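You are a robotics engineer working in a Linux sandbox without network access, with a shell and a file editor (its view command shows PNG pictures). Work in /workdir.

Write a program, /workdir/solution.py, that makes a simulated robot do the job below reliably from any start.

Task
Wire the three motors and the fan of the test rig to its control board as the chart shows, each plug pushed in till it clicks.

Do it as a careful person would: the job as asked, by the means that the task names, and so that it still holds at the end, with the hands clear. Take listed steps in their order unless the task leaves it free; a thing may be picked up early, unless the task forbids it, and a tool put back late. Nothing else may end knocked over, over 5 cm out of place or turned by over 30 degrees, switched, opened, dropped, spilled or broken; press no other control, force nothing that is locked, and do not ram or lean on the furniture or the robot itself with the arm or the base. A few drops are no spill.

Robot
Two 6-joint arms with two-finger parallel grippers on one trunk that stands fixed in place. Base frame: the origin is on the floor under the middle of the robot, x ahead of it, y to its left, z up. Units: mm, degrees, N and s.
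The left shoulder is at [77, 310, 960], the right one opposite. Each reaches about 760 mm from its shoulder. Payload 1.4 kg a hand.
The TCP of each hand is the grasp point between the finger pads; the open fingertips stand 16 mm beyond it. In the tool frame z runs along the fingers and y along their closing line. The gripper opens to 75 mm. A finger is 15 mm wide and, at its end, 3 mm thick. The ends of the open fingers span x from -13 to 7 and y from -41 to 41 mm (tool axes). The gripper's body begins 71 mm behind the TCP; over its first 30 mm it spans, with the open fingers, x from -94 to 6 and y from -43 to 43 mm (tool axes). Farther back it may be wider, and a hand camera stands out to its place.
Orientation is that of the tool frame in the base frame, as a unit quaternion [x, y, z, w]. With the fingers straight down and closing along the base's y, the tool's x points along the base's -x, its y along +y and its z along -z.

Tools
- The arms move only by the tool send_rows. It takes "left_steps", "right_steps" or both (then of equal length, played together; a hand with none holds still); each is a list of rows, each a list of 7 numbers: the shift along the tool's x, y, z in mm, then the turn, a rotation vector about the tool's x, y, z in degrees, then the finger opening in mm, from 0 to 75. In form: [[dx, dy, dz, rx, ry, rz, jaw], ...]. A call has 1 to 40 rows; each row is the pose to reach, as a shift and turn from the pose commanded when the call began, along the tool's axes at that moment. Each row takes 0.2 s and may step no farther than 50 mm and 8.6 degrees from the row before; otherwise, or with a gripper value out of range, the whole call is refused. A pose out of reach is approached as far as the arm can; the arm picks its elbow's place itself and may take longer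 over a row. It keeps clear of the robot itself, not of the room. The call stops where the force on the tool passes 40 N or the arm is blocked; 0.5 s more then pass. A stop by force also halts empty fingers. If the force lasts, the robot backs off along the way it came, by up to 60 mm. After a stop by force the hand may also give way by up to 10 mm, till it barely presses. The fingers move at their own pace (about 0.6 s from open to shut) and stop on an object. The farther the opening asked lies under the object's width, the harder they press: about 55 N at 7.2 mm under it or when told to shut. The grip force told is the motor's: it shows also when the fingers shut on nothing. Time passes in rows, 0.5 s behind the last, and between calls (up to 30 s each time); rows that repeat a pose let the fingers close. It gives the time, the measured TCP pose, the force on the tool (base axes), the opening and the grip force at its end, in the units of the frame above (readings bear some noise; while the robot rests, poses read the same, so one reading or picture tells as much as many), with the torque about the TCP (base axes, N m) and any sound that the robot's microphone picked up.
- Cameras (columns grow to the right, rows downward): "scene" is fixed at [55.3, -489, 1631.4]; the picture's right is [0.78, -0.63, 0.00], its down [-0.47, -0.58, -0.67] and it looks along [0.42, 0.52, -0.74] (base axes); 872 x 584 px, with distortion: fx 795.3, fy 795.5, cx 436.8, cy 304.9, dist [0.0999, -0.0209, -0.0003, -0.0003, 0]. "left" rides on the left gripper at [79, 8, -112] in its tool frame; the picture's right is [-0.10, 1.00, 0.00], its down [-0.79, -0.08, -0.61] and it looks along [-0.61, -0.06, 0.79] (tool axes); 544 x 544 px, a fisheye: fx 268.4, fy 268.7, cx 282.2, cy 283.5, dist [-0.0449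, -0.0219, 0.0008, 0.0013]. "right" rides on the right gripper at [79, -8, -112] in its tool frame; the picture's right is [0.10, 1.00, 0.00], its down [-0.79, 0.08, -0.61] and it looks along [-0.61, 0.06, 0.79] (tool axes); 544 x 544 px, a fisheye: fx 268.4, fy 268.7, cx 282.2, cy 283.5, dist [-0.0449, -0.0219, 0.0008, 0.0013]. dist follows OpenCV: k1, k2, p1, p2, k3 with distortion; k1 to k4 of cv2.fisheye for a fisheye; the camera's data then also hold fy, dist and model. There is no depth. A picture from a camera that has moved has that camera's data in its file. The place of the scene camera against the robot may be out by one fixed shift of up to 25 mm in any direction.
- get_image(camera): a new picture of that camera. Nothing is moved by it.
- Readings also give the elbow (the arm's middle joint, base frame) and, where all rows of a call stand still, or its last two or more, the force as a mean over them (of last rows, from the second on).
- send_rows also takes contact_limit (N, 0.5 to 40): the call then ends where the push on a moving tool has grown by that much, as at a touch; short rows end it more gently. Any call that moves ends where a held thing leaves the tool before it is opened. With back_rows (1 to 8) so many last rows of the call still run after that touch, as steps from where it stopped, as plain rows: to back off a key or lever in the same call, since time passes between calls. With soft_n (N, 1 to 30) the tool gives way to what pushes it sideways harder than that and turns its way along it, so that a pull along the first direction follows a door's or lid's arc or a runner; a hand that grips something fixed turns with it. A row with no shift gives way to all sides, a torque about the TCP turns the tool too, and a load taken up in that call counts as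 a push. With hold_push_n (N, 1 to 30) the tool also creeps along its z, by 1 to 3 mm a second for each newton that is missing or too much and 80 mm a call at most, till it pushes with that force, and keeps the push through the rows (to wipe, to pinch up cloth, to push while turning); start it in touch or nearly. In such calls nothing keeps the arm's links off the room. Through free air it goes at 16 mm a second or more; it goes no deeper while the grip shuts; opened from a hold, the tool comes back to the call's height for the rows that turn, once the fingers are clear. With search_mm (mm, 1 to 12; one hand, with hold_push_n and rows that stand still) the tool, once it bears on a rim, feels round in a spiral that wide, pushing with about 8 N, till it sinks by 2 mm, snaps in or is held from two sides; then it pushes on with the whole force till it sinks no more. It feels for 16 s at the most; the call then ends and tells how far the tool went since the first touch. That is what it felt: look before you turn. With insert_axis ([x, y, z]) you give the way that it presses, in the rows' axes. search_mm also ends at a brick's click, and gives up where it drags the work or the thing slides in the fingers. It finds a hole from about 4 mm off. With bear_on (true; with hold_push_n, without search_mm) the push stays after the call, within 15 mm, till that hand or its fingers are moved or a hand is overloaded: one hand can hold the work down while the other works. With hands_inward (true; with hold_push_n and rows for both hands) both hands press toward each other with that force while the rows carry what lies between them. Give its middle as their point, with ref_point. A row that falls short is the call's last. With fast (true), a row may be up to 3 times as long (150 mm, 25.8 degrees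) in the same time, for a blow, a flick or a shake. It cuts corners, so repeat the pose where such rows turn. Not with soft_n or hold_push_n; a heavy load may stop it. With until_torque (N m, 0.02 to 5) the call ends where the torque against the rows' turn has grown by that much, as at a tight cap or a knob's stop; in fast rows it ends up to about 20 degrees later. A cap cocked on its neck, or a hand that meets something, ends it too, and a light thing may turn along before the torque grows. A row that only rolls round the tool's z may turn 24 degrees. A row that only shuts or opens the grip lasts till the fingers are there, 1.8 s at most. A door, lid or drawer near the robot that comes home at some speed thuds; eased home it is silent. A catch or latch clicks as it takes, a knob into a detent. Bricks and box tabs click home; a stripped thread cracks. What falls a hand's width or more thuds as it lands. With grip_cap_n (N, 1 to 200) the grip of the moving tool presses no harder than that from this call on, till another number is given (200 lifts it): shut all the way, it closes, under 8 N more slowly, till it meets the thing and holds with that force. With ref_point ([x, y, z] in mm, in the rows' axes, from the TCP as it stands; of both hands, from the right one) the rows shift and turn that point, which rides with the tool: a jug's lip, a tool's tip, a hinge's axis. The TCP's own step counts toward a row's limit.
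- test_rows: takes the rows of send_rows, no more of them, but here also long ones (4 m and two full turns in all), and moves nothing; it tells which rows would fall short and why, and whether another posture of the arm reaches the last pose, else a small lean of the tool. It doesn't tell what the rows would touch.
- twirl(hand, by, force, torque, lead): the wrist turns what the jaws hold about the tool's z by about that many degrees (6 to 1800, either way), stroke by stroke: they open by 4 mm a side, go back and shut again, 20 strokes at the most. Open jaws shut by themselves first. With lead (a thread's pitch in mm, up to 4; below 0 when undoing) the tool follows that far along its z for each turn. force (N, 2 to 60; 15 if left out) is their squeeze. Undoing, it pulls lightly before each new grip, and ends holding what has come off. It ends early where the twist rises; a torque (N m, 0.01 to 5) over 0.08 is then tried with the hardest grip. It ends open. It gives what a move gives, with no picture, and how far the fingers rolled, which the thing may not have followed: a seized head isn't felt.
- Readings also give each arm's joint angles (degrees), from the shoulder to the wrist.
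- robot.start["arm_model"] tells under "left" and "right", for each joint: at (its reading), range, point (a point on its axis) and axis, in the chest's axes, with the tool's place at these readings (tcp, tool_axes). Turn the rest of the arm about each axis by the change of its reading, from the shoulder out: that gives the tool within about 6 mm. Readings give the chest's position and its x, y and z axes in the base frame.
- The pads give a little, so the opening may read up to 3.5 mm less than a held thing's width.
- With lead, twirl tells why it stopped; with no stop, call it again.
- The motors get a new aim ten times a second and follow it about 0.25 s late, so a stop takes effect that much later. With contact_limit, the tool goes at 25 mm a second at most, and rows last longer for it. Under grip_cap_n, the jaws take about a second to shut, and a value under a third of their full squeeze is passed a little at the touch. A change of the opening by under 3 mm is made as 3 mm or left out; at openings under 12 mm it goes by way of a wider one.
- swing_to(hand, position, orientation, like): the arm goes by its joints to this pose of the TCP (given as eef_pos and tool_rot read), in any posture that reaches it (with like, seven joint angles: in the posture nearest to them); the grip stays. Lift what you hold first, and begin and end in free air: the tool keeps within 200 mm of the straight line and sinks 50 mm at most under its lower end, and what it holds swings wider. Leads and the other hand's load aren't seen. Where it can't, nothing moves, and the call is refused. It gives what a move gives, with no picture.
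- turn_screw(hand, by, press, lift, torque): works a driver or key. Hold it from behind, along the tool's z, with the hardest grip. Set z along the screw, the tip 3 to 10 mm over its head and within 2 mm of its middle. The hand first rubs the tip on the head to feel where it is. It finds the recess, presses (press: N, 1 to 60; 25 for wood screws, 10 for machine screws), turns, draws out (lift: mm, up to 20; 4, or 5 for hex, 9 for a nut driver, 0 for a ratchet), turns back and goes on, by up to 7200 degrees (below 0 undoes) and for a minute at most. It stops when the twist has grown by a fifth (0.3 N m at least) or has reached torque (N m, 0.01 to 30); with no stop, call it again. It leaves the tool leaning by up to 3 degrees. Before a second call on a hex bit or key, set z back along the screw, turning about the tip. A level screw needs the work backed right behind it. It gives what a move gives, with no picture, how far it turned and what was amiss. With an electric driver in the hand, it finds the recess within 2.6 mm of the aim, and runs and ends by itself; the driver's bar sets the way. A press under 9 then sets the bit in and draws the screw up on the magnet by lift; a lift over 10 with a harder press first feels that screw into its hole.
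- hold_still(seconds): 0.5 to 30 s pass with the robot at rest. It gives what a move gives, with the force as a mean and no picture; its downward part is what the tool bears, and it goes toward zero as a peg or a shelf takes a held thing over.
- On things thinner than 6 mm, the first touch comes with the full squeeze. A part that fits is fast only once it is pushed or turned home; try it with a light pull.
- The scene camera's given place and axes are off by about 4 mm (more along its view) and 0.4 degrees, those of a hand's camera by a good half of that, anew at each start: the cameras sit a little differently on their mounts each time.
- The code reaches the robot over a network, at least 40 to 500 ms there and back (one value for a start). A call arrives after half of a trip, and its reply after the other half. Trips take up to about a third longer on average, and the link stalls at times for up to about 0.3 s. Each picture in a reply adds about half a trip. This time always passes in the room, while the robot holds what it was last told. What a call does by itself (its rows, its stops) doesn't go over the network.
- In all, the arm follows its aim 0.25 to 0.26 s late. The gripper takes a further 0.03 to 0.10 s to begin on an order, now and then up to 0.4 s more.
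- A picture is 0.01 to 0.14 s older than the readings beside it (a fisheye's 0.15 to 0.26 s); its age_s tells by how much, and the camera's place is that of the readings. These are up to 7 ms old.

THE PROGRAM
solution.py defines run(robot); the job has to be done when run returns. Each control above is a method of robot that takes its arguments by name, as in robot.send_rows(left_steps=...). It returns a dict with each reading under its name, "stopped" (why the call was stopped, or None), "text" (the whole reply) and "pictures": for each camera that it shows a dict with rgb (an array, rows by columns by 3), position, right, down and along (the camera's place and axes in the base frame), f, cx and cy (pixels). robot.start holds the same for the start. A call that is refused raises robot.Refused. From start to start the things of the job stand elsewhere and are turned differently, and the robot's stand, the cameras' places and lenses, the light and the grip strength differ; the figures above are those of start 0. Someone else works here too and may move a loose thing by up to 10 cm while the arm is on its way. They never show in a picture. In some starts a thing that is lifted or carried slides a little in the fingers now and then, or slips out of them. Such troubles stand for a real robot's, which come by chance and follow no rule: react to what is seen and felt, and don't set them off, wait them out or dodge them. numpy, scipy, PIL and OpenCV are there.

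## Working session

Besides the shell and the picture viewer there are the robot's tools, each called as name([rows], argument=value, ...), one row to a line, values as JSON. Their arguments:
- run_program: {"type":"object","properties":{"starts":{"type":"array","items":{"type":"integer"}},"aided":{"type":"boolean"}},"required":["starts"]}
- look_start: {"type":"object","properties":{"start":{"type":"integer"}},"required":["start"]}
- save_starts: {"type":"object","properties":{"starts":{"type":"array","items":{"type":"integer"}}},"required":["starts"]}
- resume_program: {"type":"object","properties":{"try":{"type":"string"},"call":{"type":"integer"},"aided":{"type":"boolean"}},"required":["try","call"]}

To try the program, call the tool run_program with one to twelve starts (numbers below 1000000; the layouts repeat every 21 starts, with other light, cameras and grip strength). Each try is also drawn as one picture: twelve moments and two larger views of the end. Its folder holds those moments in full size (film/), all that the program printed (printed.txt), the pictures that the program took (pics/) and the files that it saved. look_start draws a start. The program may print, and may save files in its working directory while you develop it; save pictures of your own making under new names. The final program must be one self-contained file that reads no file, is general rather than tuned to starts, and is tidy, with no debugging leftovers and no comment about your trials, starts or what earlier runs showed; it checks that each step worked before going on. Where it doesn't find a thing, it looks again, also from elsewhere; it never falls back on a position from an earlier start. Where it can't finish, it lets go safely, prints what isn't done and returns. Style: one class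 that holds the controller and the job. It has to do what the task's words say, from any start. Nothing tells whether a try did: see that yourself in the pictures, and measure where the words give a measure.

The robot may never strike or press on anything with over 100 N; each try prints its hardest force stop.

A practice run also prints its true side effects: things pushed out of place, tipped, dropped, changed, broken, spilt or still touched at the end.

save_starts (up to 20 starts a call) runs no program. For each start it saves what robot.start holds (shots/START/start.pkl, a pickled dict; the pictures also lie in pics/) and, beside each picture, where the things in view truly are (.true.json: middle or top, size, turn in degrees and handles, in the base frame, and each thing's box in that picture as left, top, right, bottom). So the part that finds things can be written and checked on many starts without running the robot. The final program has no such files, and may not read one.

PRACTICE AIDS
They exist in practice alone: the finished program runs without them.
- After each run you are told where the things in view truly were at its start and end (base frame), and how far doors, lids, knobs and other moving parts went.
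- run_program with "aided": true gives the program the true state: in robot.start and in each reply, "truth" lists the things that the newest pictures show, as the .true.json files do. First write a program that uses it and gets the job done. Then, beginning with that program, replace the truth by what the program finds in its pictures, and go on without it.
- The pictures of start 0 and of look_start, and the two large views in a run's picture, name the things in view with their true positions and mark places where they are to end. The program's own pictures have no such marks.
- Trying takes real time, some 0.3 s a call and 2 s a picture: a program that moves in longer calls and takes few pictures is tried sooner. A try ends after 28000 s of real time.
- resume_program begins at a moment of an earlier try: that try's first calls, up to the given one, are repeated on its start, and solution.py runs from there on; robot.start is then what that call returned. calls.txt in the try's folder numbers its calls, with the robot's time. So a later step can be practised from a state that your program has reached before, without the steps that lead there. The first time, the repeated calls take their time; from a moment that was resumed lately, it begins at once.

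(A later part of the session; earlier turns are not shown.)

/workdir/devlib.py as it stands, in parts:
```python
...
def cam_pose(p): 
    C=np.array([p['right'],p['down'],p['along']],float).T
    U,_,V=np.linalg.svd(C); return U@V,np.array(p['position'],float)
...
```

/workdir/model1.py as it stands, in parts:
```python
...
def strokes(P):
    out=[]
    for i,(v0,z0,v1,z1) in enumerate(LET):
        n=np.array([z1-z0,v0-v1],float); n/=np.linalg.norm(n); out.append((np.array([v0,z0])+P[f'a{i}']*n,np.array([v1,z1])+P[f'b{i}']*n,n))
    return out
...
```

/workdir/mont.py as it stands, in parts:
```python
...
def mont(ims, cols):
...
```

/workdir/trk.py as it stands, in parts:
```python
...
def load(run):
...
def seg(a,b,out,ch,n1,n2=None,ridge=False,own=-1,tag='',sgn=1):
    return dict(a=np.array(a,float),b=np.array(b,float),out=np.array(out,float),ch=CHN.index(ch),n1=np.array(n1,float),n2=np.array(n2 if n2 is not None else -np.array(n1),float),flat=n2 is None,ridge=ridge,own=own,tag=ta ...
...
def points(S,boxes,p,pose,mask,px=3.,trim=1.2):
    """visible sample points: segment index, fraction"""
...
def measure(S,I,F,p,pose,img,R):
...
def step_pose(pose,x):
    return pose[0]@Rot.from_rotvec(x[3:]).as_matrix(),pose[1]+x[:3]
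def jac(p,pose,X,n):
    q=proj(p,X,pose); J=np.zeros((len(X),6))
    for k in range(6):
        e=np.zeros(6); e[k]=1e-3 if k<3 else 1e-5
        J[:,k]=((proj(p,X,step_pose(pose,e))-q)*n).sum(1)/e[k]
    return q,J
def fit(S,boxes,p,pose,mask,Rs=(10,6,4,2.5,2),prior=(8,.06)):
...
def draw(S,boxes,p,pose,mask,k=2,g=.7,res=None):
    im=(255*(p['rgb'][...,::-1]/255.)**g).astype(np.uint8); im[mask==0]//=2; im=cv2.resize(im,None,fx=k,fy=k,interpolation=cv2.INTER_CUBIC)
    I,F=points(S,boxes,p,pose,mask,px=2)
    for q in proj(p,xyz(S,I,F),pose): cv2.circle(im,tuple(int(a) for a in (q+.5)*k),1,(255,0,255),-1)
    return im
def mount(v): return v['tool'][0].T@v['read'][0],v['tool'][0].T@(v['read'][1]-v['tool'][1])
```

View /workdir/view/a.png

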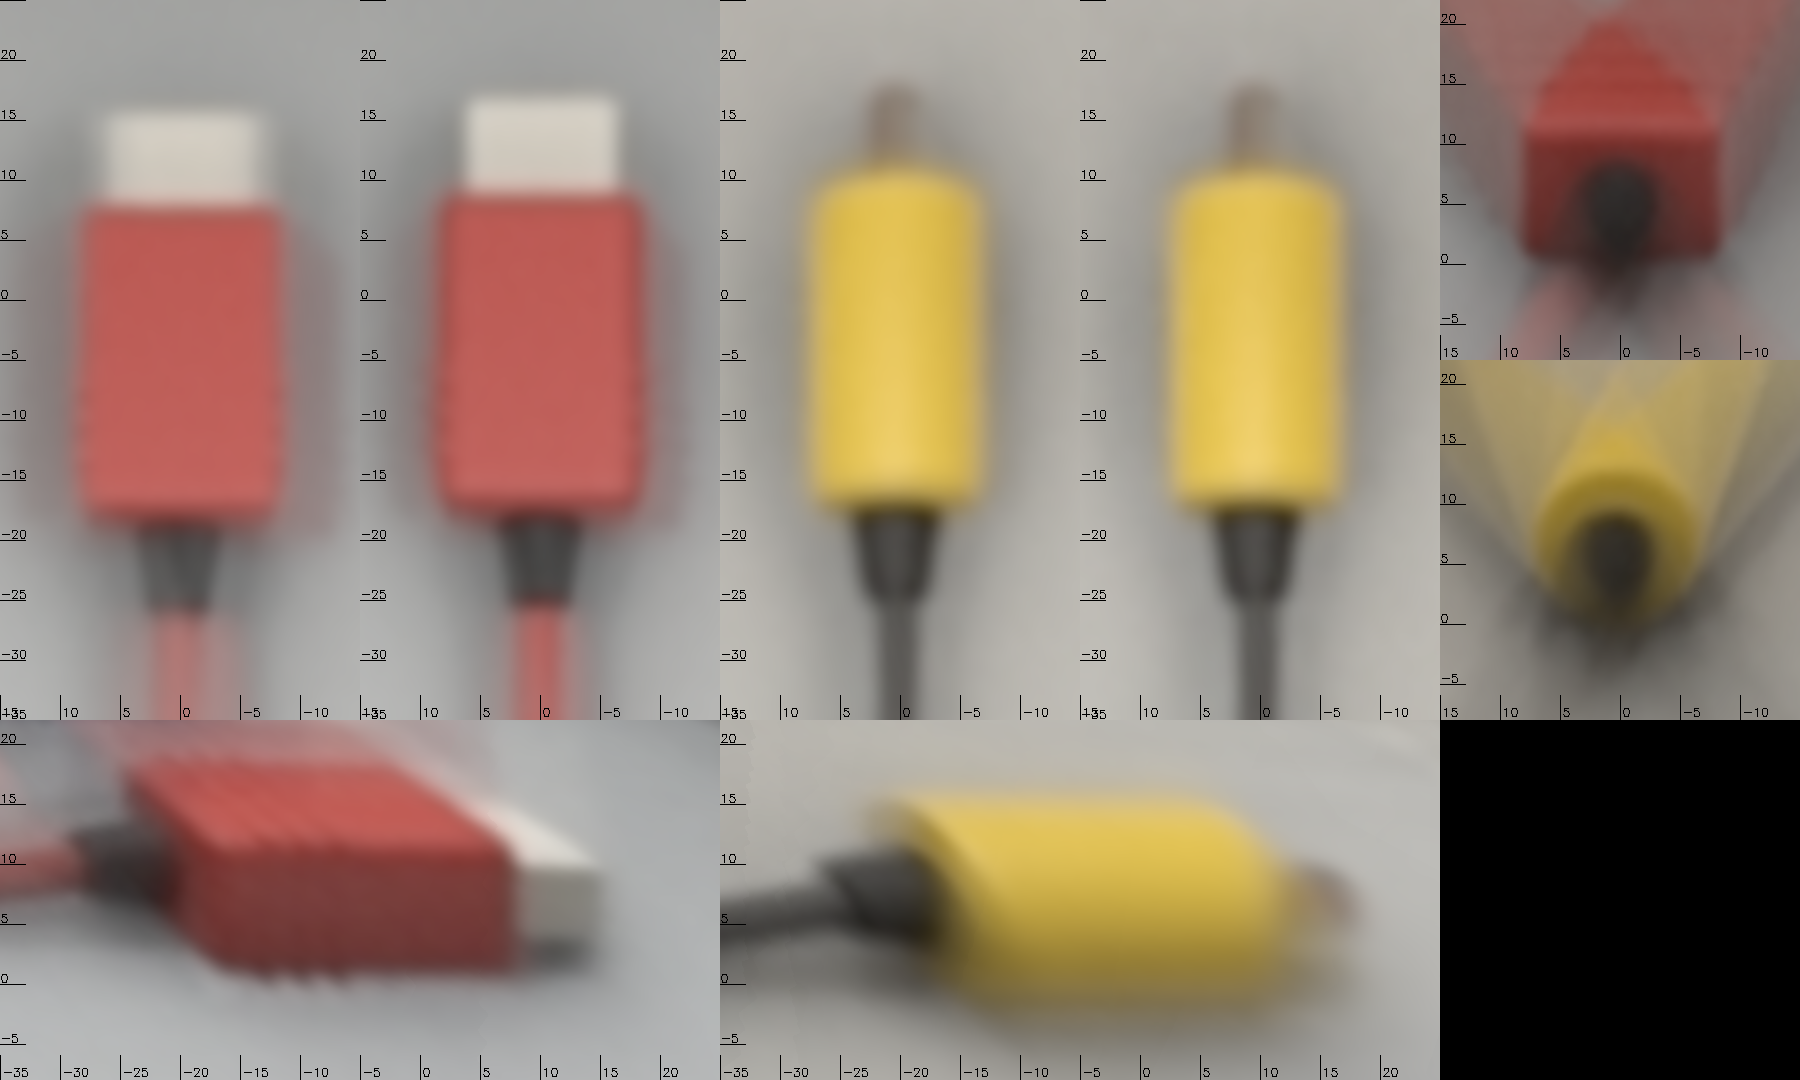

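```bash
cd /workdir; cat > t3.py <<'E'
from ba import *; from mont import *
import glob
np.set_printoptions(suppress=True,linewidth=150)
P0=dict(ax=-7,az=16,bx=-18.7,bz=3.5,cx=-45,cz=-38,dy=2,dx=5,ey=9,ex=6,fy=21,fx=10,ey2=9,bx2=-18.7,tz=16,gy=21,gz=-62,gx=12)
def model(P,gap=75):
    S=[]
    for s in(1,-1):
        f=lambda x,y,z:[x,s*(y+gap/2),z]; N=[1,0,0]
        S+=[seg(f(P['ax'],0,P['az']),f(P['bx'],0,P['bz']),[0,-s,0],'lum',N,sgn=-1),seg(f(P['bx2'],0,3.5),f(P['cx'],0,P['cz']),[0,-s,0],'lum',N,sgn=-1),
            seg(f(P['dx'],P['dy'],15),f(P['ex'],P['ey'],-12),[0,s,0],'lum',N,sgn=-1),seg(f(P['ex']+.5,P['ey2'],-18),f(P['fx'],P['fy'],-48),[0,s,0],'lum',N,sgn=-1),
            seg(f(5,0,P['tz']),f(-6,0,P['tz']),[0,-s,0],'lum',N,sgn=-1)]
    return S,[]
V=[]
for f in sorted(glob.glob('shots/*/start.pkl')):
  for h in ('left','right'):
    d=pickle.load(open(f,'rb')); p=d['pictures'][h]; C,t=cam_pose(p); R=Rot.from_quat(d[h+'_tool_rot']).as_matrix()
    m=(R.T@C,R.T@(t-d[h+'_eef_pos'])); V.append(dict(p=p,pose=m,m=m,mask=np.ones((544,544),np.uint8),hand=h))
P=dict(P0); free=['ax','bx','cx','bx2','dy','ey','ey2','fy','tz']
for it,R in enumerate([8,6,4,3,2,2,2]):
    S,B=model(P); A0=np.array([[s['a'],s['b']] for s in S])
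    dA=(np.array([[[s['a'],s['b']] for s in model({**P,k:P[k]+.01})[0]] for k in free])-A0)/.01
    H=np.eye(len(free))*.01; g=np.zeros(len(free)); E=[]
    for v in V:
        p=v['p']; I,F=points(S,B,p,v['pose'],v['mask']); X,m,n,st=measure(S,I,F,p,v['pose'],p['rgb'].astype(np.float32),R); w0=np.clip((st-2)/10,0,1)
        Pm=np.diag([1/1.3**2]*3+[1/.0025**2]*3)*.6**2
        for k in range(3):
            q,J=jac(p,v['pose'],X,n); e=((m-q)*n).sum(1); w=w0/(1+(e/max(.4,R/4))**2)
            x0=np.r_[v['m'][1]-v['pose'][1],Rot.from_matrix(v['pose'][0].T@v['m'][0]).as_rotvec()]
            Hcc=J.T@(J*w[:,None])+Pm; k0=np.linalg.solve(Hcc,J.T@(w*e)+Pm@x0)
            if k<2: v['pose']=step_pose(v['pose'],k0)
        dX=dA[:,I,0]*(1-F)[None,:,None]+dA[:,I,1]*F[None,:,None]; JP=np.einsum('nc,knc->nk',-J[:,:3],dX)
        Hcp=J.T@(JP*w[:,None]); H+=JP.T@(JP*w[:,None])-Hcp.T@np.linalg.solve(Hcc,Hcp); g+=JP.T@(w*e)-Hcp.T@k0; E.append(e[w0>.5]); v['e']=np.median(abs(e))
    x=np.linalg.solve(H,g)
    for k,d in zip(free,x): P[k]+=d
    print(R,np.median(abs(np.concatenate(E))).round(2),{k:round(float(P[k]),2) for k in free})
for h in('left','right'):
    D=np.array([np.r_[v['pose'][1]-v['m'][1],v['e']] for v in V if v['hand']==h]); print(h,D.mean(0).round(2),D.std(0).round(2),abs(D).max(0).round(2))
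S,B=model(P)
cv2.imwrite('view/a.png',mont([draw(S,B,v['p'],v['pose'],v['mask'],k=3,g=.6)[690:1200,330:1400] for v in V[2:4]],1))
E
python3 t3.py
```

```text
8 0.55 {'ax': -5.22, 'bx': -17.13, 'cx': -43.9, 'bx2': -17.41, 'dy': 2.3, 'ey': 6.65, 'ey2': 8.24, 'fy': 17.24, 'tz': 15.2}
6 0.17 {'ax': -4.98, 'bx': -16.4, 'cx': -43.48, 'bx2': -17.01, 'dy': 2.66, 'ey': 6.66, 'ey2': 8.35, 'fy': 16.8, 'tz': 15.18}
4 0.13 {'ax': -5.02, 'bx': -16.35, 'cx': -43.38, 'bx2': -16.92, 'dy': 2.68, 'ey': 6.62, 'ey2': 8.3, 'fy': 16.73, 'tz': 15.17}
3 0.12 {'ax': -5.0, 'bx': -16.28, 'cx': -43.32, 'bx2': -16.88, 'dy': 2.68, 'ey': 6.61, 'ey2': 8.28, 'fy': 16.71, 'tz': 15.14}
2 0.12 {'ax': -4.97, 'bx': -16.2, 'cx': -43.26, 'bx2': -16.82, 'dy': 2.71, 'ey': 6.64, 'ey2': 8.31, 'fy': 16.76, 'tz': 15.14}
2 0.12 {'ax': -4.96, 'bx': -16.2, 'cx': -43.26, 'bx2': -16.81, 'dy': 2.71, 'ey': 6.64, 'ey2': 8.3, 'fy': 16.76, 'tz': 15.13}
2 0.12 {'ax': -4.94, 'bx': -16.18, 'cx': -43.25, 'bx2': -16.8, 'dy': 2.7, 'ey': 6.63, 'ey2': 8.28, 'fy': 16.73, 'tz': 15.11}
left [-2.34 -0.33 -0.33  0.12] [1.75 1.49 2.14 0.03] [5.92 2.9  5.08 0.19]
right [0.46 0.22 0.36 0.16] [2.41 1.31 1.98 0.05] [5.98 2.84 4.04 0.37]
```

View /workdir/view/a.png

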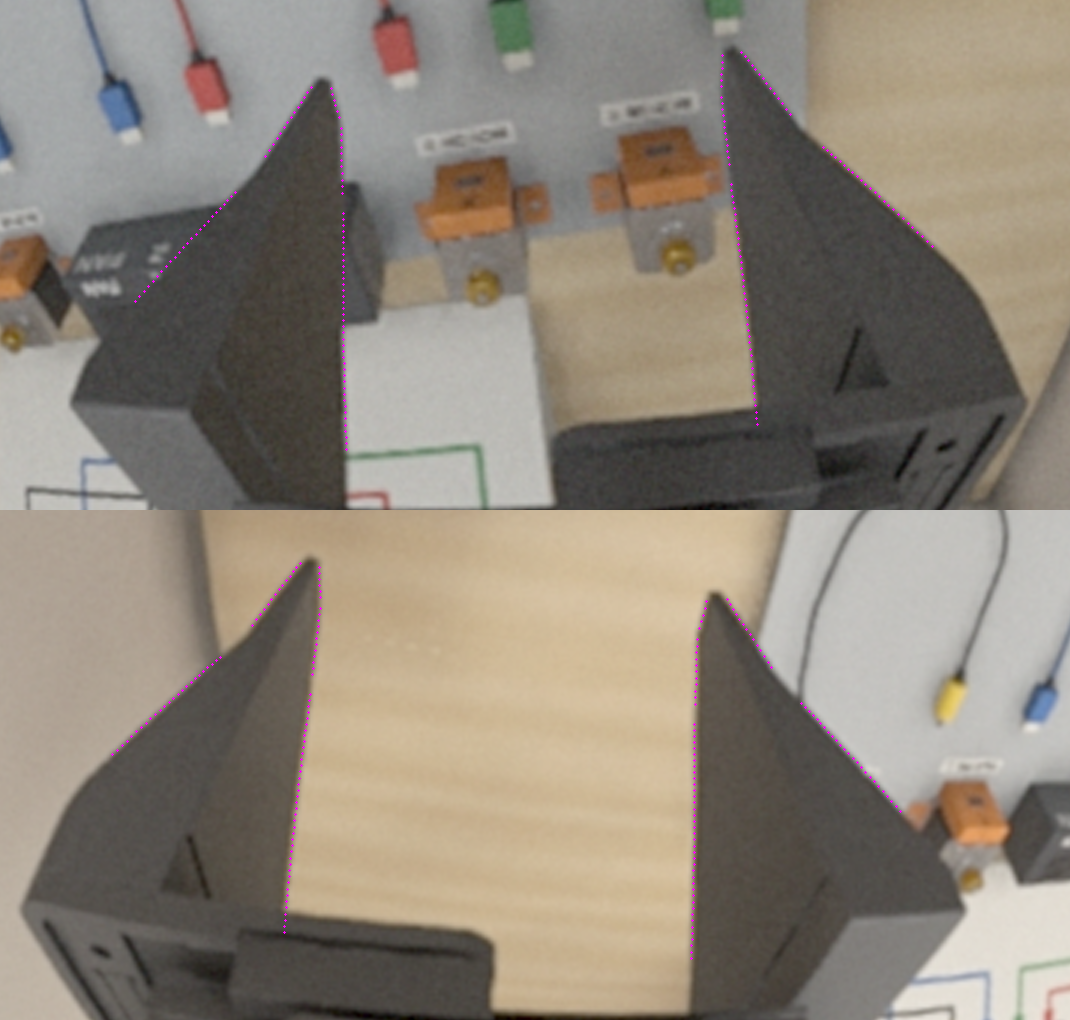

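```bash
cd /workdir; cat >> t3.py <<'E'
for h in('left','right'):
    D=np.array([v['m'][0].T@(v['pose'][1]-v['m'][1]) for v in V if v['hand']==h]); print('cam axes',h,D.mean(0).round(2),D.std(0).round(2))
W=load('runs/005_start1')[:24]+load('runs/005_start9')[61:85]; O=[]
for v in W:
    p=v['p']; m=mount(v); po,r=fit(S,B,p,m,np.ones((544,544),np.uint8),Rs=(8,5,3,2),prior=(2,.003)); O.append(m[0].T@(po[1]-m[1]))
O=np.array(O); print(O[:24].mean(0).round(2),O[:24].std(0).round(2),O[24:].mean(0).round(2),O[24:].std(0).round(2))
from model1 import strokes
_,P1=pickle.load(open('ba1.pkl','rb'))
print([tuple(round(float(x),1) for x in (*a,*b)) for a,b,n in strokes(P1)])
E
python3 t3.py | tail -4
```

```text
cam axes left [-0.1   2.07  1.18] [1.55 1.4  2.35]
cam axes right [ 0.26 -0.56  0.02] [1.28 1.54 2.73]
[-1.79  1.29 -1.44] [0.16 0.16 0.19] [-0.6  -1.69 -1.48] [0.16 0.19 0.27]
[(67.8, 46.8, 58.1, 33.6), (58.5, 46.7, 68.3, 33.4), (25.5, 46.8, 21.1, 38.9), (16.6, 46.9, 21.0, 39.0), (21.1, 39.0, 21.1, 33.2), (-15.8, 45.6, -26.0, 45.6), (-25.1, 45.4, -16.0, 34.5), (-15.5, 34.6, -26.5, 34.5), (-47.7, 46.0, -47.7, 33.8), (-47.0, 45.2, -55.5, 45.3), (-48.0, 39.8, -55.0, 39.2), (-60.7, 46.1, -57.0, 33.7), (-62.1, 46.1, -65.9, 33.9), (-70.0, 46.0, -70.1, 34.0), (-78.3, 46.0, -78.0, 34.0), (-70.9, 45.8, -77.7, 34.1), (248.5, 41.5, 245.2, 36.5), (242.2, 41.6, 245.4, 36.6), (245.3, 36.5, 245.3, 32.8), (153.4, 41.4, 146.8, 32.5), (147.0, 41.6, 153.7, 32.9), (-147.0, 41.1, -153.0, 41.1), (-152.5, 40.7, -147.1, 33.7), (-146.6, 33.3, -153.3, 33.3)]
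```

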